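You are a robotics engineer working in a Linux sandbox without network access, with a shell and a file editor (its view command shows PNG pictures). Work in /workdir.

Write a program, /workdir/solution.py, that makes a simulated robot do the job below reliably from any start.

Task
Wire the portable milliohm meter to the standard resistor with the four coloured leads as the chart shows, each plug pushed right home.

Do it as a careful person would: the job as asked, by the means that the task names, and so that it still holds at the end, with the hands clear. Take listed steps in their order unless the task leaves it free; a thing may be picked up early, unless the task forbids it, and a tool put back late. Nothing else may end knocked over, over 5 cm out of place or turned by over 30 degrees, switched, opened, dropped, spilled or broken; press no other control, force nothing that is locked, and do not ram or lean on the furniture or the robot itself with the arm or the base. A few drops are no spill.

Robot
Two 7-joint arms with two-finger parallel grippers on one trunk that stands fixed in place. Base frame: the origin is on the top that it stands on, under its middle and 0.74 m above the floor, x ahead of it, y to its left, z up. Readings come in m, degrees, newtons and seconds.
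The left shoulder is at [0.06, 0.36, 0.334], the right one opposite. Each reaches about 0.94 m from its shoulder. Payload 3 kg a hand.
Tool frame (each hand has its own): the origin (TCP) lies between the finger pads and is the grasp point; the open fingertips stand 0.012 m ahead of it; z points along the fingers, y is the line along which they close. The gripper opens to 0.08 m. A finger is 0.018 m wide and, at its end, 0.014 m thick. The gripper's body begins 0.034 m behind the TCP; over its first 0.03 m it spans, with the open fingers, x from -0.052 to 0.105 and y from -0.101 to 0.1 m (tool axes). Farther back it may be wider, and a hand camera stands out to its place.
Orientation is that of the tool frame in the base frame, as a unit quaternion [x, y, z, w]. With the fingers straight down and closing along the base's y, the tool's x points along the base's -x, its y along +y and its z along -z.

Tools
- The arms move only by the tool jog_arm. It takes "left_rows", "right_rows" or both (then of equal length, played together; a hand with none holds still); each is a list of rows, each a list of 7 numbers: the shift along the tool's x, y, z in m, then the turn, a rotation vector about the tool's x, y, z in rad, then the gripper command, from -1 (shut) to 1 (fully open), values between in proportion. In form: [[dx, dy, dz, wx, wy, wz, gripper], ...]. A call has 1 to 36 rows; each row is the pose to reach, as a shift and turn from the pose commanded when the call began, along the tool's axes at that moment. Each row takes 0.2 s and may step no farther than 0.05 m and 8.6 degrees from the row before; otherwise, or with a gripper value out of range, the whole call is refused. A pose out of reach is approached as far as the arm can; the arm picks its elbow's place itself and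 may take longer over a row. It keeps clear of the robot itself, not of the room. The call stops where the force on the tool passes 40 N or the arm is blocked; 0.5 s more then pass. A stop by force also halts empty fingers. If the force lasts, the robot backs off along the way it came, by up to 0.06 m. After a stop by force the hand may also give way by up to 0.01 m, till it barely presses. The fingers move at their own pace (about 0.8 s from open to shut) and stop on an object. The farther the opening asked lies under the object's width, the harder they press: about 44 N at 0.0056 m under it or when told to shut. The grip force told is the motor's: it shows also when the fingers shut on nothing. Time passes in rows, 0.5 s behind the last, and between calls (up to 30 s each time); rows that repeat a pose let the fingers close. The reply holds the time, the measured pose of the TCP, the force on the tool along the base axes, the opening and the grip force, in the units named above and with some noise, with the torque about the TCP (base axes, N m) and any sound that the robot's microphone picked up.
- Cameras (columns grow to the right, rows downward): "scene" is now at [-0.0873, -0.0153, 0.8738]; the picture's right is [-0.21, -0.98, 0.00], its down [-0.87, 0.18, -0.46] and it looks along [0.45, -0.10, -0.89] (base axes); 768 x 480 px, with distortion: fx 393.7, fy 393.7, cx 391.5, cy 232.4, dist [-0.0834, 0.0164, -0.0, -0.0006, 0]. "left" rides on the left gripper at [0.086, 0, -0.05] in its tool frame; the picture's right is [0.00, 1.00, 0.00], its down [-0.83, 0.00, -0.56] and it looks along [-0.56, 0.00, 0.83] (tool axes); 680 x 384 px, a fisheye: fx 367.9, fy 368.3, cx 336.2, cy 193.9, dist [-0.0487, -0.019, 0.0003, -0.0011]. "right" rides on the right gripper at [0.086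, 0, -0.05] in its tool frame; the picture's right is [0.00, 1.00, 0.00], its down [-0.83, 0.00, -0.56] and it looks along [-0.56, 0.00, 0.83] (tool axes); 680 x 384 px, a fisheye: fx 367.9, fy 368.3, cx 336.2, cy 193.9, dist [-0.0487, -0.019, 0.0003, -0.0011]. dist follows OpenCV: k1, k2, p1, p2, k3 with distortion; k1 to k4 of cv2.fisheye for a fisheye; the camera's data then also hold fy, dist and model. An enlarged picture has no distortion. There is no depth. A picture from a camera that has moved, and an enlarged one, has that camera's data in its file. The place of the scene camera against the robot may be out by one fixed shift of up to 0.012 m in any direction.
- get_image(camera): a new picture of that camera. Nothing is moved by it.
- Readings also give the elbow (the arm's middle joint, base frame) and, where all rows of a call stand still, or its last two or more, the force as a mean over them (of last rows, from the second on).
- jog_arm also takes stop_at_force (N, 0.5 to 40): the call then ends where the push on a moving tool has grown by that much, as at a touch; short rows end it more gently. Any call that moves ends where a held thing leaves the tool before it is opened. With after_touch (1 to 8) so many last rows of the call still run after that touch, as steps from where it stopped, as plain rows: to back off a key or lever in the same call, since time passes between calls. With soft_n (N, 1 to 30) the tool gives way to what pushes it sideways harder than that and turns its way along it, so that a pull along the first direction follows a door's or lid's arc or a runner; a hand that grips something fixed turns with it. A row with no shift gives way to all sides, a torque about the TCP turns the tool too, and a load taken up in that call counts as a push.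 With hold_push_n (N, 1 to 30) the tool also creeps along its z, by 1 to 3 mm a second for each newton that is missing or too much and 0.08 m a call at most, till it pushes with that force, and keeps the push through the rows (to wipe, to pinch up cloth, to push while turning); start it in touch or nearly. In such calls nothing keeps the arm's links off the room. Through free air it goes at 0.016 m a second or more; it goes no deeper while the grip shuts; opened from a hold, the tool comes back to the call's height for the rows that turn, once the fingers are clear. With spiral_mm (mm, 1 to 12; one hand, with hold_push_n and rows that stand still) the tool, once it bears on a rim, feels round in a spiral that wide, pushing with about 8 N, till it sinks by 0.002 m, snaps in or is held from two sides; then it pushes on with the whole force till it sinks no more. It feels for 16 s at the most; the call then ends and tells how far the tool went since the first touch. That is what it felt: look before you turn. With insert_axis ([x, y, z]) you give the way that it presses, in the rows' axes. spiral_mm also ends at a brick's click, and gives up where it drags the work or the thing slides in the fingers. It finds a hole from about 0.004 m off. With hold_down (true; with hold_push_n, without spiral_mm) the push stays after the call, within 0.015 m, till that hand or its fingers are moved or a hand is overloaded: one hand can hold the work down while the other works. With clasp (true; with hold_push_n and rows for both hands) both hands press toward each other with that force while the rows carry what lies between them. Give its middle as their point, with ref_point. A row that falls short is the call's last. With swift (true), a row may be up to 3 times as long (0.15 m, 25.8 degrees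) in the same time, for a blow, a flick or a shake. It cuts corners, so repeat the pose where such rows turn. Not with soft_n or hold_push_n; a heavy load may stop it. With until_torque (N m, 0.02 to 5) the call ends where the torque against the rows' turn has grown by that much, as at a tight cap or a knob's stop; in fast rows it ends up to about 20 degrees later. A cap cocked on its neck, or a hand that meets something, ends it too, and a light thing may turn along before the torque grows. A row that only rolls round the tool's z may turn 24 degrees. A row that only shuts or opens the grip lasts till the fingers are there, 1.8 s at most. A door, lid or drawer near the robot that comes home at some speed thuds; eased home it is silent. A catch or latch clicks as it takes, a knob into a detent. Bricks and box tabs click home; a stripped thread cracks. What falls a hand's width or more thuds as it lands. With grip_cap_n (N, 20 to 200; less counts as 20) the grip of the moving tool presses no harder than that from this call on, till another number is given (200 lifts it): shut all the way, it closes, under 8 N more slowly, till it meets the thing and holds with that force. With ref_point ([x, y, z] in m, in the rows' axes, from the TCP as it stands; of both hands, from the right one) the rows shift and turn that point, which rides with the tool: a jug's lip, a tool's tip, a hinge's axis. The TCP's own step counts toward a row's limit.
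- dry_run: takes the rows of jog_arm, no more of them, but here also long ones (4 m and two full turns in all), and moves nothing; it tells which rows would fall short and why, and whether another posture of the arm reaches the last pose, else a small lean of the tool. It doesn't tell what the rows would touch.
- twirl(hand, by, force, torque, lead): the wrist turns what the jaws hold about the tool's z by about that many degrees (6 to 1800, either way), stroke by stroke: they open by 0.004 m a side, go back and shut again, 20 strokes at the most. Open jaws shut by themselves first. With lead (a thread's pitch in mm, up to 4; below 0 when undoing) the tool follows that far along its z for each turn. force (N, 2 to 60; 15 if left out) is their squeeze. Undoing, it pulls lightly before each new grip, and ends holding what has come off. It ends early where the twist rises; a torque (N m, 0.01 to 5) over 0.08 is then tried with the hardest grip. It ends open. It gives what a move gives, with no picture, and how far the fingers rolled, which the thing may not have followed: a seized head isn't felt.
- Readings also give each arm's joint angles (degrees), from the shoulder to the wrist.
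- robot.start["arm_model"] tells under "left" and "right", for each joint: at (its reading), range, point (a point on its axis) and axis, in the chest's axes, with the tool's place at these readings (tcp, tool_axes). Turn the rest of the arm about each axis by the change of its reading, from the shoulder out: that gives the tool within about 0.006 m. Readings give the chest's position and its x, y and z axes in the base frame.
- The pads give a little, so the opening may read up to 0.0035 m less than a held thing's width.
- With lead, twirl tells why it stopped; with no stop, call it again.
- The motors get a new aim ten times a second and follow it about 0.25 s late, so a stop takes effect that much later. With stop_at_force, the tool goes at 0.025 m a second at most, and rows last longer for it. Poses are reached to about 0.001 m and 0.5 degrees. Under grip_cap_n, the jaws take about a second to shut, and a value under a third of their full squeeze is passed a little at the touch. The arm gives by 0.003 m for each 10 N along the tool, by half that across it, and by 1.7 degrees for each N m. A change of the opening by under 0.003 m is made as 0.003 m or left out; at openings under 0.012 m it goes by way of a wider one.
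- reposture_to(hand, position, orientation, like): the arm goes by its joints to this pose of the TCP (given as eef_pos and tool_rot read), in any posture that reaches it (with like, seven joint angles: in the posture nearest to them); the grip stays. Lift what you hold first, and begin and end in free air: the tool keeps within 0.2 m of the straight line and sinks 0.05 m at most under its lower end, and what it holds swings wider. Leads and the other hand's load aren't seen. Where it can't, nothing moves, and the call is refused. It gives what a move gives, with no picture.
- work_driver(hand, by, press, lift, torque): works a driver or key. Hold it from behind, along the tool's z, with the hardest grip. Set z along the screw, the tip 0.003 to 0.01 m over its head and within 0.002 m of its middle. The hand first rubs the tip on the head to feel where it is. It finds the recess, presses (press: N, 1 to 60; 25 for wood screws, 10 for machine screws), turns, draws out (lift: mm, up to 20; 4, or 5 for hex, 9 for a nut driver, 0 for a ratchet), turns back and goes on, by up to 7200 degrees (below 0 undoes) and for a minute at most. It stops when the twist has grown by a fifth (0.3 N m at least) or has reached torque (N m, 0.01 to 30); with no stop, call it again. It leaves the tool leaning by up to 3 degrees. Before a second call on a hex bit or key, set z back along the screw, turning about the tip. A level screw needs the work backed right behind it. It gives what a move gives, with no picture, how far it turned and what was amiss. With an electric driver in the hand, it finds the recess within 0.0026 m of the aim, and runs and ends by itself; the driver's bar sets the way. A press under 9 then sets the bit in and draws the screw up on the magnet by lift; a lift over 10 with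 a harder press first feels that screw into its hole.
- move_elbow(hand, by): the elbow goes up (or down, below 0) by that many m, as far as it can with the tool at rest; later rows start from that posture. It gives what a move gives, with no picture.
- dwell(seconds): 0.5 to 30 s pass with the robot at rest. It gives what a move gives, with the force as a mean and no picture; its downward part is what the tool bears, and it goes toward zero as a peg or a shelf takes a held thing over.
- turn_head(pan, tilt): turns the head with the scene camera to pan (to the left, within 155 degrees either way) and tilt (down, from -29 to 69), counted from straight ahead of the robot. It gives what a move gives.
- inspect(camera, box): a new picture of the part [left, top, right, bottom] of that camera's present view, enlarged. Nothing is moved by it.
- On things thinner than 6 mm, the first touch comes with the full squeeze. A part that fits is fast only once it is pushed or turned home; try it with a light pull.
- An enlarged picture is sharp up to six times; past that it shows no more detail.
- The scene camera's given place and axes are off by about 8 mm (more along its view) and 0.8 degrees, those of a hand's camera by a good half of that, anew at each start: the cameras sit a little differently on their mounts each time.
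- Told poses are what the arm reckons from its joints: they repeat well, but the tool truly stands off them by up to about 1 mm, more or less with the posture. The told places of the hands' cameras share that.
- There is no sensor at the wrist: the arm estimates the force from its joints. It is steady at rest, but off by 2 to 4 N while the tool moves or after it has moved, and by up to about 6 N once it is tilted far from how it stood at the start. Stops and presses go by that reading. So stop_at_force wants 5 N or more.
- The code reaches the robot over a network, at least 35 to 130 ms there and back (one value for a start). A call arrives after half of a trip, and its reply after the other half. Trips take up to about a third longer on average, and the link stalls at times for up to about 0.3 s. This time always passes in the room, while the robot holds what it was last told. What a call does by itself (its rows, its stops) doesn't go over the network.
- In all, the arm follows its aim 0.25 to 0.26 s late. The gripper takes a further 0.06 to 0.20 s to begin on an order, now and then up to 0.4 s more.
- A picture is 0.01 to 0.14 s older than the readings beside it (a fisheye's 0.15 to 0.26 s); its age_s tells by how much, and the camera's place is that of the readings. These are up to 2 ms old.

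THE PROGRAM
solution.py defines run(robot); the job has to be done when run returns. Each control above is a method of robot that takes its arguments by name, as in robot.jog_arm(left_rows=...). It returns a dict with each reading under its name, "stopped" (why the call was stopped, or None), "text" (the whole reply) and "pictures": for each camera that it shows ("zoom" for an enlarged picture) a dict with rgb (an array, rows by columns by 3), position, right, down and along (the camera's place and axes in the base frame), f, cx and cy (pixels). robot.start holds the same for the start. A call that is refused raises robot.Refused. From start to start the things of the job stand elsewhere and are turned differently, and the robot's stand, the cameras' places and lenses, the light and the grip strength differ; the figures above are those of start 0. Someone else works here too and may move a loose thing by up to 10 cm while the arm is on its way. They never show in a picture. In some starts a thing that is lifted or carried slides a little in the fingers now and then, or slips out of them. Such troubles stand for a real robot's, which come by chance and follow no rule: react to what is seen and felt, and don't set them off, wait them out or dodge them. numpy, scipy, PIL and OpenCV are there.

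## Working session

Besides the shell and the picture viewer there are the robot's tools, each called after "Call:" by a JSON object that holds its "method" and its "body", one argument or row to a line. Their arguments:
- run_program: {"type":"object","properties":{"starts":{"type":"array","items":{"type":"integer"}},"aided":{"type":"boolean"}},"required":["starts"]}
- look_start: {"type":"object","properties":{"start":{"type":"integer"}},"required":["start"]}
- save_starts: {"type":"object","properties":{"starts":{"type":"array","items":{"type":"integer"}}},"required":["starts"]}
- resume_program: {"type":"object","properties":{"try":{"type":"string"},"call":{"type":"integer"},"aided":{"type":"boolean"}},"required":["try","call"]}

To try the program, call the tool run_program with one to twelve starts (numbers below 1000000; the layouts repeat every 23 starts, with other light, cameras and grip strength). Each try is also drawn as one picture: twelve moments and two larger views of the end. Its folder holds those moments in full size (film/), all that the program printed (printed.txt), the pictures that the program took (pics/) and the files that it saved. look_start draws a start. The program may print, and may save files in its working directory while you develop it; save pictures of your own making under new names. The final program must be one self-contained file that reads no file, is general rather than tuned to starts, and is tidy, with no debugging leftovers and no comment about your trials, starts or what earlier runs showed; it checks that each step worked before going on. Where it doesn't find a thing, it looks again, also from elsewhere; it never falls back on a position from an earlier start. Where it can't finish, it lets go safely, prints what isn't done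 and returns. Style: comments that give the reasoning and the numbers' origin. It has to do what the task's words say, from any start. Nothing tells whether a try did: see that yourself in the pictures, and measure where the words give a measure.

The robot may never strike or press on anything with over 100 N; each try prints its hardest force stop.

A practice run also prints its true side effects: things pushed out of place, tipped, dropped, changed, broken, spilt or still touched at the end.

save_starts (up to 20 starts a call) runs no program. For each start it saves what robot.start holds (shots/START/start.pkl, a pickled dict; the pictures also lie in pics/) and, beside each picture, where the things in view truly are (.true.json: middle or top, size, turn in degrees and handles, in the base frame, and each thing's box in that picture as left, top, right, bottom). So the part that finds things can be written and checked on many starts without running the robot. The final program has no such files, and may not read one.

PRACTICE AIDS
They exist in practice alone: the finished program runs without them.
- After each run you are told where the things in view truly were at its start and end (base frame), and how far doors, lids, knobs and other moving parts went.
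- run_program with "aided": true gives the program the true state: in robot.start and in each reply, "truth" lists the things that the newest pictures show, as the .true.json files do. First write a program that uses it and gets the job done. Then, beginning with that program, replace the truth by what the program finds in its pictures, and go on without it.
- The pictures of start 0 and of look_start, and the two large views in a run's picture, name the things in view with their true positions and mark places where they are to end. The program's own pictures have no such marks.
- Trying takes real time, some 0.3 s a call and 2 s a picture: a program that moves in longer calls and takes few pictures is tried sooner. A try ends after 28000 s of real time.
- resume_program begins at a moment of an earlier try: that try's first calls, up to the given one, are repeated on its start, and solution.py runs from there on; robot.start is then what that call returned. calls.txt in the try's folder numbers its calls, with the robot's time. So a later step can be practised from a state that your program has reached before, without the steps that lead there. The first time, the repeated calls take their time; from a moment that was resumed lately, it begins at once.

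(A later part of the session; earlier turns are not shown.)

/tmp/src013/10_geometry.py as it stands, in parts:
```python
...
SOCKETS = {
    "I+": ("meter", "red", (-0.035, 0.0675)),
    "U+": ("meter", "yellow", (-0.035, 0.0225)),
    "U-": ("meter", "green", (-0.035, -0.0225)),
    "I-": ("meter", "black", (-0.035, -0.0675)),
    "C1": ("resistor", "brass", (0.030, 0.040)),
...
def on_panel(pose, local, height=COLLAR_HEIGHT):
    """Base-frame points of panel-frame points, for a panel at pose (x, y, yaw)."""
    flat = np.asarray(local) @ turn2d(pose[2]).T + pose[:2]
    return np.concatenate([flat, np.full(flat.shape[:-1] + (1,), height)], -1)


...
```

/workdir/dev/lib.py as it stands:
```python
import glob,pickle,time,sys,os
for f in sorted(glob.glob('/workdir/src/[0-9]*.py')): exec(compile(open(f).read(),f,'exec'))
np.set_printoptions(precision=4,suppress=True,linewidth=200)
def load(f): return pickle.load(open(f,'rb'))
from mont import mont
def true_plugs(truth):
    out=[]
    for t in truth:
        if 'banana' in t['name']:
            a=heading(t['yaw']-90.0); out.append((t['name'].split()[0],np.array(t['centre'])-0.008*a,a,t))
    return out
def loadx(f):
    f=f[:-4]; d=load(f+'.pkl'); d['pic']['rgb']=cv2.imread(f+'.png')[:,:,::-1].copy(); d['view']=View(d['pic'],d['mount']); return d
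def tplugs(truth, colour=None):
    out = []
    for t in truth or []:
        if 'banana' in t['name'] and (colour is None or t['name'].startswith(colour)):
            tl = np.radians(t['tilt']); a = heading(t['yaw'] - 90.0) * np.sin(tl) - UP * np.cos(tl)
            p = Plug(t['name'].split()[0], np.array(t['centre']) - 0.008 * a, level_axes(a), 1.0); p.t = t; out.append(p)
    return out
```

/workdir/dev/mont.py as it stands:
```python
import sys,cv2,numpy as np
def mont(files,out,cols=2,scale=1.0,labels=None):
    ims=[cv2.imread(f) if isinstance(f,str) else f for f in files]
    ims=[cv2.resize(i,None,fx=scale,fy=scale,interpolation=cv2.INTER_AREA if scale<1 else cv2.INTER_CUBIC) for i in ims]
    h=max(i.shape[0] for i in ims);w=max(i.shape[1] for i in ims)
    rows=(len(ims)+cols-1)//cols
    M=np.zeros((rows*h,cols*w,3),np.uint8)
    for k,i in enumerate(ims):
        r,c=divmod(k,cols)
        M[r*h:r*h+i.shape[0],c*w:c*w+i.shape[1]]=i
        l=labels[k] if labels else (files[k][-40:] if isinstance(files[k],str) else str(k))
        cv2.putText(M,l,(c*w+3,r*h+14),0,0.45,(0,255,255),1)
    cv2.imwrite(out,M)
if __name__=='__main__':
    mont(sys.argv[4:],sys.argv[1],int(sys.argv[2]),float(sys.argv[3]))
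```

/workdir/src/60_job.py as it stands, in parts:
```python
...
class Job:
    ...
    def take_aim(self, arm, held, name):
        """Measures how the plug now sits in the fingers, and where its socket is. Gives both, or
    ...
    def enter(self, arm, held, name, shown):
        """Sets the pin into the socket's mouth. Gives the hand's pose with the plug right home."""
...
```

```bash
cd /workdir/dev && cat > t21.py <<'E'
from lib import *
import re
rows=[]
for run in sorted(glob.glob(sys.argv[1])):
    for l in open(run+'/printed.txt'):
        if l.startswith('====='): _,colour,name,side=l.split()
        if '_push_home' in l and 'insp' in l: pic=l.split()[-1]
        if l.startswith('GAP'): rows.append(dict(run=run,colour=colour,name=name,side=side,f=run+'/'+pic+'.png',gap=l.split()[1],snap='snap' in l))
for r in rows:
    d=load(r['f'][:-4]+'.pkl'); s=on_panel(d['bench']['panels'][SOCKETS[r['name']][0]],SOCKETS[r['name']][2])
    T=min(tplugs(d['truth'],r['colour']),key=lambda p:np.linalg.norm(p.middle-s),default=None)
    r['s']=s; r['T']=T and T.t
    print(r['f'][8:33],'%-6s'%r['colour'],r['name'],r['gap'],r['snap'],T and (T.t['centre'],T.t['tilt']),(s*1000).round(1)[:2],(d['mount']*1000).round(1))
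pickle.dump(rows,open('/tmp/gaps.pkl','wb'))
E
python3 t21.py '../runs/022*' | awk 'NR%2==0' | cut -c1-170 | head -90
```

```text
022_start1/x158_left_push yellow P1 1.0 True ([0.239, -0.12, 0.075], 1) [ 239.6 -120.9] [-1.4 -0.7  1.9 -5.6 11.5 -1.7]
022_start1/x334_right_pus green  U- 0.7 True ([0.232, 0.027, 0.075], 1) [232.7  27.1] [-3.4  6.9  1.   1.4 10.4 14.3]
022_start1/x383_right_pus black  C2 1.4 True ([0.297, -0.2, 0.075], 0) [ 297.6 -200.9] [-3.4  6.9  1.   1.4 10.4 14.3]
022_start1/x401_right_pus black  C2 1.3 True ([0.298, -0.2, 0.075], 0) [ 297.6 -200.9] [-3.4  6.9  1.   1.4 10.4 14.3]
022_start1/x523_left_push red    I+ 2.3 True ([0.232, 0.117, 0.075], 0) [232.9 117.1] [-1.4 -0.7  1.9 -5.6 11.5 -1.7]
022_start1/x595_left_push red    C1 0.9 True ([0.298, -0.121, 0.075], 0) [ 297.6 -120.9] [-1.4 -0.7  1.9 -5.6 11.5 -1.7]
022_start11/x136_left_pus yellow P1 0.7 True ([0.289, -0.12, 0.075], 1) [ 288.3 -120. ] [-0.3 -3.1  0.1  1.  -2.9  6.9]
022_start11/x271_right_pu green  U- 1.4 True ([0.282, 0.027, 0.075], 1) [281.6  27.8] [  4.1   1.5  -7.7 -10.1   4.7   3. ]
022_start11/x345_right_pu black  C2 0.5 True ([0.348, -0.2, 0.075], 0) [ 346.2 -200.1] [  4.1   1.5  -7.7 -10.1   4.7   3. ]
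022_start11/x941_left_pus red    I+ 1.0 True ([0.283, 0.117, 0.075], 0) [281.5 117.8] [-0.3 -3.1  0.1  1.  -2.9  6.9]
022_start11/x1037_left_pu red    C1 1.3 True ([0.347, -0.12, 0.075], 0) [ 346.3 -120.1] [-0.3 -3.1  0.1  1.  -2.9  6.9]
022_start12/x114_left_pus yellow P1 1.3 True ([0.289, -0.121, 0.075], 2) [ 288.8 -120.2] [ 1.7 -0.5  0.6  6.3 -5.6  7. ]
022_start12/x262_right_pu green  U- 1.1 True ([0.282, 0.027, 0.075], 1) [283.2  27.9] [ 1.4 -0.9 -0.7  3.   1.2 -0.4]
022_start12/x504_right_pu black  I- 1.0 True ([0.283, -0.018, 0.075], 1) [283.  -17.1] [ 1.4 -0.9 -0.7  3.   1.2 -0.4]
022_start12/x608_left_pus red    C1 0.5 True ([0.348, -0.121, 0.075], 1) [ 346.8 -120.5] [ 1.7 -0.5  0.6  6.3 -5.6  7. ]
022_start14/x081_left_pus yellow U+ 1.9 True ([0.282, 0.072, 0.075], 1) [281.9  72.5] [ 1.3 -3.6 -5.5 -5.2 -2.2 -2.7]
022_start14/x099_left_pus yellow U+ 1.6 True ([0.283, 0.072, 0.075], 1) [281.9  72.5] [ 1.3 -3.6 -5.5 -5.2 -2.2 -2.7]
022_start14/x156_left_pus yellow P1 1.8 True ([0.29, -0.121, 0.075], 1) [ 288.7 -120.4] [ 1.3 -3.6 -5.5 -5.2 -2.2 -2.7]
022_start14/x174_left_pus yellow P1 1.5 True ([0.29, -0.121, 0.075], 1) [ 288.7 -120.4] [ 1.3 -3.6 -5.5 -5.2 -2.2 -2.7]
022_start14/x192_left_pus yellow P1 1.4 True ([0.29, -0.121, 0.075], 1) [ 288.7 -120.4] [ 1.3 -3.6 -5.5 -5.2 -2.2 -2.7]
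022_start14/x291_right_pu green  U- 1.0 True ([0.284, 0.027, 0.075], 1) [281.9  27.5] [ 1.8 -1.4  4.4 -4.7  1.9  8.4]
022_start14/x373_right_pu black  I- 1.4 True ([0.283, -0.018, 0.075], 0) [281.8 -17.5] [ 1.8 -1.4  4.4 -4.7  1.9  8.4]
022_start14/x391_right_pu black  I- 1.2 True ([0.284, -0.018, 0.075], 1) [281.8 -17.5] [ 1.8 -1.4  4.4 -4.7  1.9  8.4]
022_start14/x440_left_pus red    I+ 1.5 True ([0.284, 0.117, 0.075], 1) [282.  117.5] [ 1.3 -3.6 -5.5 -5.2 -2.2 -2.7]
022_start14/x529_left_pus red    C1 0.5 True ([0.349, -0.121, 0.075], 0) [ 346.7 -120.5] [ 1.3 -3.6 -5.5 -5.2 -2.2 -2.7]
022_start15/x145_left_pus yellow P1 1.9 True ([0.289, -0.17, 0.075], 1) [ 288.8 -170.6] [-3.9 -3.1 -8.2 -2.6  3.   2.1]
022_start15/x163_left_pus yellow P1 1.5 True ([0.289, -0.171, 0.075], 1) [ 288.8 -170.6] [-3.9 -3.1 -8.2 -2.6  3.   2.1]
022_start15/x222_right_pu green  P2 1.4 True ([0.29, -0.251, 0.075], 1) [ 288.5 -250.6] [ 2.  -4.5  1.7  2.7  5.2  5.9]
022_start15/x240_right_pu green  P2 1.4 True ([0.29, -0.251, 0.075], 1) [ 288.5 -250.6] [ 2.  -4.5  1.7  2.7  5.2  5.9]
022_start15/x258_right_pu green  P2 1.3 True ([0.291, -0.251, 0.075], 1) [ 288.5 -250.6] [ 2.  -4.5  1.7  2.7  5.2  5.9]
022_start15/x308_right_pu green  U- 1.8 True ([0.283, -0.023, 0.075], 1) [284.2 -21.4] [ 2.  -4.5  1.7  2.7  5.2  5.9]
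022_start15/x326_right_pu green  U- 1.7 True ([0.284, -0.022, 0.075], 1) [284.2 -21.4] [ 2.  -4.5  1.7  2.7  5.2  5.9]
022_start15/x464_right_pu black  C2 1.2 True ([0.349, -0.25, 0.075], 1) [ 349.  -250.1] [ 2.  -4.5  1.7  2.7  5.2  5.9]
022_start15/x514_right_pu black  I- 1.6 True ([0.284, -0.067, 0.075], 1) [283.8 -66.4] [ 2.  -4.5  1.7  2.7  5.2  5.9]
022_start15/x532_right_pu black  I- 2.1 True ([0.284, -0.066, 0.075], 1) [283.8 -66.4] [ 2.  -4.5  1.7  2.7  5.2  5.9]
022_start15/x582_left_pus red    I+ 0.3 True ([0.285, 0.069, 0.075], 1) [284.9  68.6] [-3.9 -3.1 -8.2 -2.6  3.   2.1]
022_start15/x631_left_pus red    C1 1.0 True ([0.35, -0.17, 0.075], 1) [ 348.7 -170.1] [-3.9 -3.1 -8.2 -2.6  3.   2.1]
022_start16/x092_left_pus yellow U+ 1.5 True ([0.282, -0.028, 0.075], 0) [282.1 -27. ] [-4.5 -1.8  6.5 -5.  -3.5 -1.6]
022_start16/x110_left_pus yellow U+ 2.0 True ([0.282, -0.028, 0.075], 0) [282.1 -27. ] [-4.5 -1.8  6.5 -5.  -3.5 -1.6]
022_start16/x268_left_pus yellow P1 1.0 True ([0.289, -0.221, 0.075], 0) [ 289.4 -219.5] [-4.5 -1.8  6.5 -5.  -3.5 -1.6]
022_start16/x326_right_pu green  P2 1.4 True ([0.29, -0.3, 0.075], 0) [ 289.3 -299.5] [ -0.3   0.2  -5.3   2.1   5.8 -12.3]
022_start16/x375_right_pu green  U- 1.5 True ([0.283, -0.073, 0.075], 1) [282.6 -76.3] [ -0.3   0.2  -5.3   2.1   5.8 -12.3]
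022_start16/x393_right_pu green  U- 1.2 True ([0.283, -0.074, 0.075], 1) [282.6 -76.3] [ -0.3   0.2  -5.3   2.1   5.8 -12.3]
022_start16/x486_right_pu black  I- 1.4 True ([0.283, -0.119, 0.075], 0) [ 283.6 -117.8] [ -0.3   0.2  -5.3   2.1   5.8 -12.3]
022_start16/x535_left_pus red    I+ 1.7 True ([0.282, 0.016, 0.075], 0) [283.1  14.2] [-4.5 -1.8  6.5 -5.  -3.5 -1.6]
022_start16/x553_left_pus red    I+ 1.7 True ([0.283, 0.015, 0.075], 1) [283.1  14.2] [-4.5 -1.8  6.5 -5.  -3.5 -1.6]
022_start16/x571_left_pus red    I+ 1.7 True ([0.283, 0.015, 0.075], 1) [283.1  14.2] [-4.5 -1.8  6.5 -5.  -3.5 -1.6]
022_start16/x629_left_pus red    C1 4.6 False ([0.348, -0.221, 0.078], 1) [ 347.4 -219.5] [-4.5 -1.8  6.5 -5.  -3.5 -1.6]
022_start18/x113_left_pus yellow P1 1.3 True ([0.289, -0.12, 0.075], 1) [ 288.8 -120.4] [-0.1 -1.3  0.6 -2.2 11.   1.3]
022_start18/x171_right_pu green  P2 1.6 True ([0.29, -0.2, 0.075], 1) [ 288.9 -200.4] [ 0.6 -1.3 -6.7  7.3 -1.6 -2.5]
022_start18/x189_right_pu green  P2 1.8 True ([0.29, -0.2, 0.075], 1) [ 288.9 -200.4] [ 0.6 -1.3 -6.7  7.3 -1.6 -2.5]
022_start18/x275_right_pu green  U- 1.1 True ([0.283, 0.027, 0.075], 1) [281.6  27.9] [ 0.6 -1.3 -6.7  7.3 -1.6 -2.5]
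022_start18/x781_left_pus red    I+ 1.1 True ([0.283, 0.118, 0.075], 1) [283.5 119.4] [-0.1 -1.3  0.6 -2.2 11.   1.3]
022_start19/x071_left_pus yellow U+ 1.0 True ([0.232, -0.078, 0.075], 0) [232.3 -77.2] [-1.7 -1.2  7.2  6.4  1.4  0.8]
022_start19/x166_right_pu green  P2 0.3 True ([0.24, -0.35, 0.075], 1) [ 239.2 -349.4] [ 4.1 -2.2  1.5 -4.3  4.1 -2.9]
022_start19/x639_left_pus red    I+ 0.5 True ([0.232, -0.033, 0.075], 0) [232.2 -32.2] [-1.7 -1.2  7.2  6.4  1.4  0.8]
022_start20/x080_left_pus yellow U+ 1.6 True ([0.282, 0.072, 0.075], 0) [282.5  71.7] [  4.9  -3.7 -12.3   6.2   0.7   2.6]
022_start20/x129_left_pus yellow P1 1.0 True ([0.289, -0.12, 0.075], 0) [ 289.4 -120.9] [  4.9  -3.7 -12.3   6.2   0.7   2.6]
022_start20/x304_right_pu green  U- 1.0 True ([0.282, 0.027, 0.075], 0) [282.5  26.7] [ 1.   1.3  6.1 -0.6 -0.6 -7.7]
022_start20/x366_right_pu black  C2 1.1 True ([0.348, -0.2, 0.075], 0) [ 347.4 -201. ] [ 1.   1.3  6.1 -0.6 -0.6 -7.7]
022_start20/x460_left_pus red    I+ 4.8 False ([0.282, 0.117, 0.078], 1) [282.6 116.7] [  4.9  -3.7 -12.3   6.2   0.7   2.6]
022_start20/x478_left_pus red    I+ 1.4 True ([0.283, 0.117, 0.075], 0) [282.6 116.7] [  4.9  -3.7 -12.3   6.2   0.7   2.6]
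022_start20/x572_left_pus red    C1 0.2 True ([0.346, -0.119, 0.075], 1) [ 347.4 -121. ] [  4.9  -3.7 -12.3   6.2   0.7   2.6]
022_start22/x156_left_pus yellow P1 1.5 True ([0.289, -0.12, 0.075], 1) [ 289.3 -119.5] [ 0.3 -1.6 13.1 -2.6  9.1 -0.3]
022_start22/x215_right_pu green  P2 0.4 True ([0.29, -0.2, 0.075], 0) [ 289.1 -199.5] [ 0.2 -3.9  0.5  1.7 -0.1 -3.6]
022_start22/x943_left_pus red    C1 1.3 True ([0.348, -0.12, 0.075], 1) [ 347.3 -119.7] [ 0.3 -1.6 13.1 -2.6  9.1 -0.3]
022_start5/x145_left_push yellow U+ 1.9 True ([0.232, -0.078, 0.075], 1) [231.3 -78. ] [ 2.1  2.3 -0.8  1.3 -3.9 -3.7]
022_start5/x239_left_push yellow P1 1.7 True ([0.239, -0.27, 0.075], 0) [ 238.4 -270.6] [ 2.1  2.3 -0.8  1.3 -3.9 -3.7]
022_start5/x298_right_pus green  P2 1.8 True ([0.24, -0.351, 0.075], 0) [ 238.3 -350.6] [  1.1  -3.   -2.2   7.9  -0.1 -12.8]
022_start5/x316_right_pus green  P2 1.6 True ([0.24, -0.351, 0.075], 0) [ 238.3 -350.6] [  1.1  -3.   -2.2   7.9  -0.1 -12.8]
022_start5/x334_right_pus green  P2 1.8 True ([0.24, -0.351, 0.075], 1) [ 238.3 -350.6] [  1.1  -3.   -2.2   7.9  -0.1 -12.8]
022_start5/x419_right_pus green  U- 1.5 True ([0.233, -0.123, 0.075], 1) [ 231.3 -123. ] [  1.1  -3.   -2.2   7.9  -0.1 -12.8]
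022_start5/x437_right_pus green  U- 1.6 True ([0.233, -0.123, 0.075], 1) [ 231.3 -123. ] [  1.1  -3.   -2.2   7.9  -0.1 -12.8]
022_start5/x485_right_pus black  C2 3.4 False ([0.299, -0.351, 0.077], 1) [ 296.3 -350.7] [  1.1  -3.   -2.2   7.9  -0.1 -12.8]
022_start5/x503_right_pus black  C2 1.6 True ([0.299, -0.351, 0.075], 1) [ 296.3 -350.7] [  1.1  -3.   -2.2   7.9  -0.1 -12.8]
022_start5/x521_right_pus black  C2 1.8 True ([0.3, -0.351, 0.075], 1) [ 296.3 -350.7] [  1.1  -3.   -2.2   7.9  -0.1 -12.8]
022_start5/x705_right_pus black  I- 1.4 True ([0.234, -0.168, 0.075], 0) [ 231.4 -168. ] [  1.1  -3.   -2.2   7.9  -0.1 -12.8]
022_start5/x790_left_push red    I+ 1.7 True ([0.234, -0.033, 0.075], 0) [233.3 -34.7] [ 2.1  2.3 -0.8  1.3 -3.9 -3.7]
022_start5/x851_left_push red    C1 1.6 True ([0.299, -0.271, 0.075], 0) [ 299.1 -270.9] [ 2.1  2.3 -0.8  1.3 -3.9 -3.7]
022_start8/x137_left_push yellow P1 0.5 True ([0.289, -0.12, 0.075], 1) [ 288.6 -120.8] [ 1.8  2.6 -4.8 -1.   6.4  4.6]
022_start8/x208_right_pus green  P2 2.0 True ([0.289, -0.2, 0.075], 0) [ 288.7 -200.8] [ 0.2  6.1  1.7  2.7  1.3 -7.7]
022_start8/x226_right_pus green  P2 1.8 True ([0.29, -0.2, 0.075], 1) [ 288.7 -200.8] [ 0.2  6.1  1.7  2.7  1.3 -7.7]
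022_start8/x369_right_pus green  U- 1.9 True ([0.282, 0.028, 0.075], 1) [282.   28.2] [ 0.2  6.1  1.7  2.7  1.3 -7.7]
022_start8/x387_right_pus green  U- 2.0 True ([0.283, 0.028, 0.075], 1) [282.   28.2] [ 0.2  6.1  1.7  2.7  1.3 -7.7]
022_start8/x405_right_pus green  U- 1.6 True ([0.283, 0.028, 0.075], 1) [282.   28.2] [ 0.2  6.1  1.7  2.7  1.3 -7.7]
022_start8/x487_right_pus black  C2 2.0 True ([0.349, -0.199, 0.075], 1) [ 348.3 -198.4] [ 0.2  6.1  1.7  2.7  1.3 -7.7]
022_start8/x505_right_pus black  C2 1.8 True ([0.349, -0.199, 0.075], 1) [ 348.3 -198.4] [ 0.2  6.1  1.7  2.7  1.3 -7.7]
022_start8/x575_right_pus black  I- 3.0 True ([0.284, -0.016, 0.075], 1) [284.8 -14.1] [ 0.2  6.1  1.7  2.7  1.3 -7.7]
022_start8/x593_right_pus black  I- 1.8 True ([0.284, -0.016, 0.075], 1) [284.8 -14.1] [ 0.2  6.1  1.7  2.7  1.3 -7.7]
022_start8/x611_right_pus black  I- 2.1 True ([0.284, -0.015, 0.075], 0) [284.8 -14.1] [ 0.2  6.1  1.7  2.7  1.3 -7.7]
```

```bash
cd /workdir/dev && python3 - <<'E'
import pickle,numpy as np
rows=pickle.load(open('/tmp/enter.pkl','rb'))
print(len(rows), rows[0].keys())
for r in rows:
    if 'ey' in r: print(r['run'][-11:],'%-6s'%r['colour'],r['name'],'ok  ' if r['left'][2]<13 else 'MISS','ey %5.1f (%.2f %.2f) ex %5.1f (%.2f) py %.1f'%(r['ey']*1e3,r['seen'],r['s'],r['ex']*1e3,r['s2'],r['py']*1e3))
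E
for n in 013 022; do echo $n; cat ../runs/${n}_*/printed.txt | grep "^=====\|^LEFT" | python3 -c "
import sys,collections
c=collections.Counter();n=0
for l in sys.stdin:
    if l[0]=='=': n=0; continue
    n+=1; z=float(l[6:-2].split()[2])
    if z<13: c[n]+=1
    elif n==6: c['fail']+=1
print(c)"; done; grep -n HOPS /tmp/src013/60_job.py
```

```text
125 dict_keys(['run', 'colour', 'name', 'side', 'pitch', 'mx', 'mz', 'pics', 'left', 'ey', 'ex', 'seen', 's', 's2', 'tx', 'ty', 'cx', 'cy', 'py'])
/013_start0 yellow U+ ok   ey   0.8 (0.88 0.20) ex   nan (0.00) py 0.6
/013_start0 yellow P1 ok   ey   0.2 (0.94 0.26) ex   0.7 (0.30) py 0.0
/013_start0 green  P2 ok   ey   0.8 (0.62 0.26) ex  -0.8 (0.49) py 0.5
/013_start0 green  U- ok   ey   0.1 (0.79 0.26) ex   nan (0.00) py 0.2
/013_start0 black  C2 ok   ey   0.8 (0.73 0.19) ex  -0.5 (0.44) py -0.3
/013_start0 black  I- ok   ey  -0.4 (0.35 0.19) ex   nan (0.00) py -0.1
/013_start0 red    I+ ok   ey  -0.7 (0.62 0.25) ex   nan (0.00) py 0.4
/013_start0 red    C1 ok   ey   0.9 (0.73 0.27) ex   nan (0.00) py 0.5
013_start10 yellow U+ ok   ey  -0.5 (0.85 0.24) ex   nan (0.00) py 0.0
013_start10 yellow P1 ok   ey  -0.1 (0.75 0.29) ex  -0.7 (0.42) py 0.4
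013_start10 green  P2 ok   ey  -0.2 (0.29 0.25) ex   nan (0.00) py 0.0
013_start10 green  U- ok   ey  -0.8 (0.31 0.24) ex   0.3 (0.18) py -0.2
013_start10 black  C2 ok   ey   0.4 (0.21 0.16) ex   0.2 (0.34) py 0.1
013_start10 black  I- ok   ey  -1.1 (0.27 0.18) ex   0.6 (0.12) py -0.4
013_start10 red    I+ MISS ey   1.0 (0.81 0.29) ex   nan (0.00) py 0.7
013_start10 red    I+ ok   ey  -1.0 (0.83 0.29) ex   nan (0.00) py 0.7
013_start10 red    C1 MISS ey  -0.0 (0.67 0.30) ex   nan (0.00) py 0.5
013_start10 red    C1 MISS ey  -0.5 (0.71 0.30) ex   nan (0.00) py 0.1
013_start10 red    C1 MISS ey   1.5 (0.71 0.30) ex   nan (0.00) py 0.5
013_start10 red    C1 MISS ey   0.9 (0.67 0.29) ex   nan (0.00) py 0.5
013_start10 red    C1 ok   ey   0.5 (0.65 0.29) ex   nan (0.00) py 0.2
013_start13 yellow U+ ok   ey  -0.0 (0.73 0.24) ex   nan (0.00) py 0.2
013_start13 yellow P1 ok   ey  -1.0 (0.56 0.29) ex  -0.2 (0.49) py -0.1
013_start13 green  P2 MISS ey   2.4 (0.79 0.26) ex  -0.6 (0.39) py 1.7
013_start13 green  P2 ok   ey   0.5 (0.71 0.30) ex   0.9 (0.41) py 1.7
013_start13 green  U- MISS ey   0.8 (1.00 0.29) ex   nan (0.00) py 1.9
013_start13 green  U- ok   ey   1.0 (1.00 0.30) ex   nan (0.00) py 1.9
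013_start13 black  C2 ok   ey   2.4 (0.62 0.19) ex  -0.6 (0.42) py 2.0
013_start13 black  I- ok   ey   1.5 (0.67 0.21) ex   nan (0.00) py 1.7
013_start13 red    I+ ok   ey   0.0 (0.00 0.18) ex   nan (0.00) py 0.4
013_start13 red    I+ ok   ey  -0.7 (0.75 0.22) ex   nan (0.00) py 0.4
013_start17 yellow U+ ok   ey   0.1 (0.98 0.24) ex   nan (0.00) py 0.4
013_start17 yellow P1 MISS ey  -0.5 (0.77 0.26) ex  -0.2 (0.41) py 0.1
013_start17 yellow P1 ok   ey  -1.7 (0.69 0.25) ex  -0.7 (0.39) py -0.1
013_start17 green  P2 ok   ey   0.4 (0.79 0.28) ex  -0.5 (0.37) py 0.3
013_start17 green  U- ok   ey   0.8 (0.69 0.25) ex   nan (0.00) py 0.1
013_start17 black  C2 MISS ey   0.7 (0.81 0.18) ex  -0.1 (0.40) py 0.3
013_start17 black  C2 ok   ey  -1.1 (0.81 0.18) ex   0.1 (0.39) py -0.0
013_start17 black  I- ok   ey  -0.5 (0.71 0.17) ex   nan (0.00) py 0.3
013_start17 red    I+ ok   ey   1.1 (0.94 0.29) ex   nan (0.00) py 0.5
013_start17 red    C1 ok   ey   1.2 (0.73 0.27) ex   nan (0.00) py 0.2
013_start19 yellow U+ ok   ey   0.1 (0.69 0.26) ex   nan (0.00) py -0.2
013_start19 yellow P1 ok   ey  -1.1 (0.27 0.25) ex  -0.4 (0.42) py 0.1
013_start19 green  P2 ok   ey   1.4 (0.79 0.32) ex   nan (0.00) py 0.2
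013_start19 green  U- ok   ey  -1.5 (0.73 0.26) ex  -0.2 (0.28) py -0.4
013_start19 red    I+ ok   ey  -0.5 (0.67 0.30) ex   nan (0.00) py 0.2
013_start19 red    C1 ok   ey  -0.6 (0.58 0.29) ex   0.9 (0.50) py -0.4
/013_start2 yellow U+ ok   ey  -0.0 (0.73 0.23) ex   nan (0.00) py 0.6
/013_start2 yellow P1 MISS ey   2.4 (0.19 0.26) ex  -0.7 (0.41) py 1.7
/013_start2 yellow P1 ok   ey   1.3 (0.19 0.26) ex  -0.7 (0.42) py 0.6
/013_start2 green  P2 ok   ey   0.2 (0.67 0.24) ex  -0.7 (0.42) py 0.4
/013_start2 green  U- ok   ey  -0.0 (0.79 0.24) ex   nan (0.00) py 0.0
/013_start2 black  C2 ok   ey  -1.8 (0.65 0.14) ex  -0.3 (0.40) py -1.8
/013_start2 black  I- ok   ey  -0.2 (0.71 0.19) ex   nan (0.00) py 0.1
/013_start2 red    I+ MISS ey   1.0 (0.65 0.26) ex   nan (0.00) py 0.5
/013_start2 red    I+ ok   ey   0.7 (0.56 0.29) ex   nan (0.00) py 0.9
/013_start2 red    C1 MISS ey   1.9 (0.58 0.26) ex   nan (0.00) py 1.5
/013_start2 red    C1 ok   ey  -0.2 (0.17 0.26) ex   nan (0.00) py 2.0
013_start21 yellow U+ ok   ey  -1.2 (0.90 0.30) ex   nan (0.00) py -0.5
013_start21 yellow P1 ok   ey  -1.4 (0.75 0.25) ex  -0.3 (0.44) py -0.7
013_start21 green  P2 ok   ey  -0.7 (0.98 0.27) ex  -0.2 (0.42) py -0.3
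013_start21 green  U- MISS ey  -1.7 (0.33 0.20) ex   0.9 (0.22) py -0.6
013_start21 green  U- MISS ey  -1.8 (0.00 0.23) ex   0.1 (0.23) py -0.2
013_start21 green  U- MISS ey   0.9 (0.00 0.25) ex  -1.4 (0.19) py -0.9
013_start21 green  U- MISS ey  -0.9 (0.69 0.24) ex   1.5 (0.28) py -0.5
013_start21 green  U- MISS ey  -0.8 (0.35 0.24) ex  -2.0 (0.32) py -0.6
013_start21 green  U- ok   ey  -1.0 (0.85 0.16) ex   0.7 (0.18) py -1.2
013_start21 green  U- ok   ey   1.0 (1.00 0.24) ex   0.7 (0.23) py -0.1
013_start21 black  C2 ok   ey  -1.2 (0.50 0.22) ex   1.2 (0.43) py -0.4
013_start21 red    I+ MISS ey  -2.5 (0.60 0.31) ex   nan (0.00) py -0.7
013_start21 red    I+ MISS ey   0.2 (0.00 0.31) ex   nan (0.00) py -0.2
013_start21 red    I+ ok   ey  -0.3 (0.54 0.28) ex   nan (0.00) py -0.9
013_start21 red    C1 ok   ey  -1.0 (0.31 0.27) ex   nan (0.00) py -0.7
/013_start3 yellow U+ ok   ey  -0.1 (0.90 0.27) ex   nan (0.00) py 0.0
/013_start3 yellow P1 MISS ey   0.6 (0.60 0.25) ex   0.7 (0.38) py -0.1
/013_start3 yellow P1 ok   ey  -0.2 (0.62 0.25) ex   0.5 (0.39) py 0.1
/013_start3 green  P2 ok   ey   0.2 (0.60 0.28) ex   0.4 (0.44) py 0.8
/013_start3 green  U- ok   ey  -0.2 (0.83 0.30) ex   nan (0.00) py 0.8
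/013_start3 black  C2 ok   ey   0.7 (0.81 0.18) ex  -0.9 (0.39) py 0.6
/013_start3 black  I- ok   ey   0.6 (0.65 0.15) ex   nan (0.00) py 1.0
/013_start3 red    I+ ok   ey   0.7 (0.65 0.27) ex   nan (0.00) py 0.1
/013_start3 red    C1 ok   ey   0.3 (0.58 0.26) ex   nan (0.00) py 0.2
/013_start4 yellow U+ ok   ey  -1.4 (0.88 0.30) ex  -0.5 (0.44) py -1.3
/013_start4 yellow P1 ok   ey  -0.6 (0.25 0.26) ex   0.1 (0.36) py -0.5
/013_start4 green  P2 MISS ey  -0.2 (0.81 0.28) ex   0.4 (0.41) py -0.4
/013_start4 green  P2 MISS ey  -1.9 (0.75 0.27) ex  -0.2 (0.43) py -0.1
/013_start4 green  P2 MISS ey   1.9 (0.79 0.27) ex   0.5 (0.43) py -0.7
/013_start4 green  P2 MISS ey   0.1 (0.83 0.28) ex   1.5 (0.41) py -0.3
/013_start4 green  P2 ok   ey  -0.4 (0.65 0.28) ex  -0.6 (0.44) py -0.3
/013_start4 green  U- ok   ey  -0.0 (0.69 0.24) ex   nan (0.00) py 0.3
/013_start4 black  C2 ok   ey  -0.7 (0.65 0.19) ex   0.3 (0.43) py -0.5
/013_start4 black  I- ok   ey  -0.1 (0.79 0.20) ex   nan (0.00) py 0.4
/013_start4 red    I+ MISS ey  -0.8 (0.88 0.31) ex   nan (0.00) py -1.3
/013_start4 red    I+ MISS ey  -2.7 (0.90 0.26) ex   nan (0.00) py -1.2
/013_start4 red    I+ MISS ey   0.4 (0.85 0.30) ex   nan (0.00) py -0.9
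/013_start4 red    I+ MISS ey  -1.1 (0.90 0.26) ex   nan (0.00) py -1.1
/013_start4 red    I+ ok   ey  -1.4 (0.88 0.30) ex   nan (0.00) py -1.2
/013_start4 red    C1 MISS ey  -1.6 (0.73 0.27) ex   nan (0.00) py -1.1
/013_start4 red    C1 MISS ey  -3.1 (0.67 0.27) ex   nan (0.00) py -1.4
/013_start4 red    C1 ok   ey  -0.3 (0.73 0.26) ex   nan (0.00) py -1.1
/013_start5 yellow U+ ok   ey   0.1 (0.69 0.26) ex   nan (0.00) py -0.3
/013_start5 yellow P1 ok   ey  -0.2 (0.52 0.23) ex   0.6 (0.43) py -0.6
/013_start5 green  P2 ok   ey   0.9 (0.60 0.28) ex   0.7 (0.43) py 0.6
/013_start5 green  U- ok   ey   0.4 (0.65 0.26) ex   0.2 (0.28) py 0.1
/013_start5 red    I+ ok   ey  -1.5 (0.58 0.27) ex   nan (0.00) py -0.1
/013_start5 red    C1 ok   ey   0.8 (0.23 0.27) ex   0.5 (0.50) py 0.4
/013_start7 yellow U+ ok   ey  -0.5 (0.92 0.28) ex   nan (0.00) py 0.0
/013_start7 yellow P1 MISS ey  -0.2 (0.75 0.29) ex  -0.8 (0.34) py 0.9
/013_start7 yellow P1 ok   ey  -0.8 (0.73 0.25) ex   0.3 (0.35) py 0.6
/013_start7 green  P2 ok   ey   0.8 (0.73 0.30) ex   1.0 (0.44) py 0.2
/013_start7 green  U- ok   ey  -0.6 (0.33 0.24) ex  -0.3 (0.36) py 0.8
/013_start7 black  C2 ok   ey   1.3 (0.62 0.24) ex   0.1 (0.42) py 0.7
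/013_start7 black  I- ok   ey   0.3 (0.65 0.18) ex  -0.9 (0.28) py 0.1
/013_start7 red    I+ ok   ey   0.6 (0.88 0.27) ex   nan (0.00) py 1.2
/013_start7 red    C1 ok   ey   0.4 (0.92 0.27) ex   nan (0.00) py 0.6
/013_start9 yellow U+ ok   ey   0.6 (0.71 0.27) ex  -0.1 (0.45) py 0.0
/013_start9 yellow P1 ok   ey   1.3 (0.25 0.25) ex   0.1 (0.42) py 0.1
/013_start9 green  P2 ok   ey  -0.1 (0.65 0.22) ex  -0.5 (0.50) py -0.1
/013_start9 green  U- ok   ey   0.0 (0.71 0.31) ex   nan (0.00) py -0.1
/013_start9 black  C2 ok   ey   0.2 (0.83 0.14) ex   0.4 (0.42) py 0.2
/013_start9 black  I- MISS ey  -0.6 (0.65 0.17) ex   nan (0.00) py -0.2
/013_start9 black  I- MISS ey  -1.9 (0.71 0.17) ex   nan (0.00) py -0.4
/013_start9 black  I- ok   ey   1.2 (0.65 0.20) ex   nan (0.00) py 0.1
/013_start9 red    I+ ok   ey  -0.1 (0.71 0.25) ex   nan (0.00) py 0.6
/013_start9 red    C1 ok   ey   1.0 (0.69 0.26) ex   nan (0.00) py 1.0
013
Counter({1: 76, 2: 10, 5: 3, 3: 3})
022
Counter({1: 63, 3: 17, 4: 5, 'fail': 4, 2: 2, 5: 2})
9:HOPS = 0.0013 * np.array([(0, 0, 0), (0, 1, 0), (0, -1, 0), (-1, 0, 0), (1, 0, 0)])
334:        for hop in HOPS:
```

```bash
cd /workdir/dev && python3 - <<'E'
import pickle,glob
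d=pickle.load(open(sorted(glob.glob('../runs/022_start8/x*take_aim.pkl'))[1],'rb'))
for t in d['truth']: print(t)
print(d['pic'])
E
grep -n "take_aim" ../runs/022_start8/printed.txt | head -4
```

```text
{'name': 'yellow test lead', 'centre': [0.254, 0.169, 0.072], 'corners': [[0.37, 0.316, 0.006], [0.37, 0.316, 0.006], [0.188, 0.136, 0.047], [0.284, 0.072, 0.177]], 'top_z': 0.2}
{'name': 'yellow banana plug', 'centre': [0.284, 0.072, 0.146], 'size': [0.012, 0.012, 0.046], 'yaw': 100.0, 'tilt': 1, 'foot_top_z': [0.123, 0.169]}
{'name': 'yellow banana plug', 'centre': [0.394, 0.337, 0.006], 'size': [0.012, 0.012, 0.046], 'yaw': 139.0, 'tilt': 90, 'foot_top_z': [0.0, 0.012]}
{'name': 'red test lead', 'centre': [0.452, 0.403, 0.003], 'corners': [[0.552, 0.398, 0.002], [0.338, 0.413, 0.006], [0.336, 0.374, 0.006], [0.548, 0.364, 0.002]], 'top_z': 0.006}
{'name': 'red banana plug', 'centre': [0.307, 0.416, 0.006], 'size': [0.012, 0.012, 0.046], 'yaw': -96.0, 'tilt': 90, 'foot_top_z': [0.0, 0.012]}
{'name': 'red banana plug', 'centre': [0.305, 0.378, 0.006], 'size': [0.012, 0.012, 0.046], 'yaw': -97.0, 'tilt': 90, 'foot_top_z': [0.0, 0.012]}
{'name': 'black test lead', 'centre': [0.427, -0.391, 0.003], 'corners': [[0.537, -0.373, 0.002], [0.527, -0.347, 0.002], [0.304, -0.407, 0.006], [0.315, -0.445, 0.006]], 'top_z': 0.006}
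{'name': 'black banana plug', 'centre': [0.274, -0.416, 0.006], 'size': [0.012, 0.012, 0.046], 'yaw': -73.0, 'tilt': 90, 'foot_top_z': [0.0, 0.012]}
{'name': 'black banana plug', 'centre': [0.285, -0.454, 0.006], 'size': [0.012, 0.012, 0.046], 'yaw': -73.0, 'tilt': 90, 'foot_top_z': [0.0, 0.012]}
{'name': 'green test lead', 'centre': [0.382, -0.478, 0.003], 'corners': [[0.489, -0.443, 0.002], [0.474, -0.419, 0.002], [0.263, -0.512, 0.006], [0.28, -0.548, 0.006]], 'top_z': 0.006}
{'name': 'green banana plug', 'centre': [0.235, -0.525, 0.006], 'size': [0.012, 0.012, 0.046], 'yaw': -65.0, 'tilt': 90, 'foot_top_z': [0.0, 0.012]}
{'name': 'green banana plug', 'centre': [0.252, -0.561, 0.006], 'size': [0.012, 0.012, 0.046], 'yaw': -65.0, 'tilt': 90, 'foot_top_z': [0.0, 0.012]}
{'name': 'portable milliohm meter', 'centre': [0.317, 0.05, 0.04], 'size': [0.21, 0.14, 0.056], 'yaw': -90.0, 'tilt': 0, 'foot_top_z': [0.012, 0.068]}
{'name': 'standard resistor', 'centre': [0.317, -0.16, 0.04], 'size': [0.15, 0.14, 0.056], 'yaw': -90.0, 'tilt': 0, 'foot_top_z': [0.012, 0.068]}
{'name': 'four-wire kit board', 'centre': [0.372, -0.04, 0.006], 'size': [0.44, 0.32, 0.012], 'yaw': -90.0, 'tilt': 0, 'foot_top_z': [0.0, 0.012]}
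{'name': 'wiring chart', 'centre': [0.639, -0.02, 0.133], 'size': [0.42, 0.193, 0.265], 'yaw': -90.0, 'tilt': 0, 'foot_top_z': [0.0, 0.265]}
{'position': array([ 0.3306, -0.1991,  0.2741]), 'right': array([0.9841, 0.1774, 0.0024]), 'down': array([ 0.0741, -0.399 , -0.914 ]), 'along': array([-0.1612,  0.8996, -0.4058]), 'f': 1888.3, 'cx': 236.1, 'cy': -121.2, 'age_s': 0.238}
74:#61 take_aim/insp t=93.2 w=133 x061_left_take_aim
76:#62 take_aim/insp t=93.2 w=134 x062_right_take_aim
78:#63 take_aim/insp t=93.2 w=136 x063_right_take_aim
85:#67 take_aim/insp t=98.1 w=152 x067_left_take_aim
```

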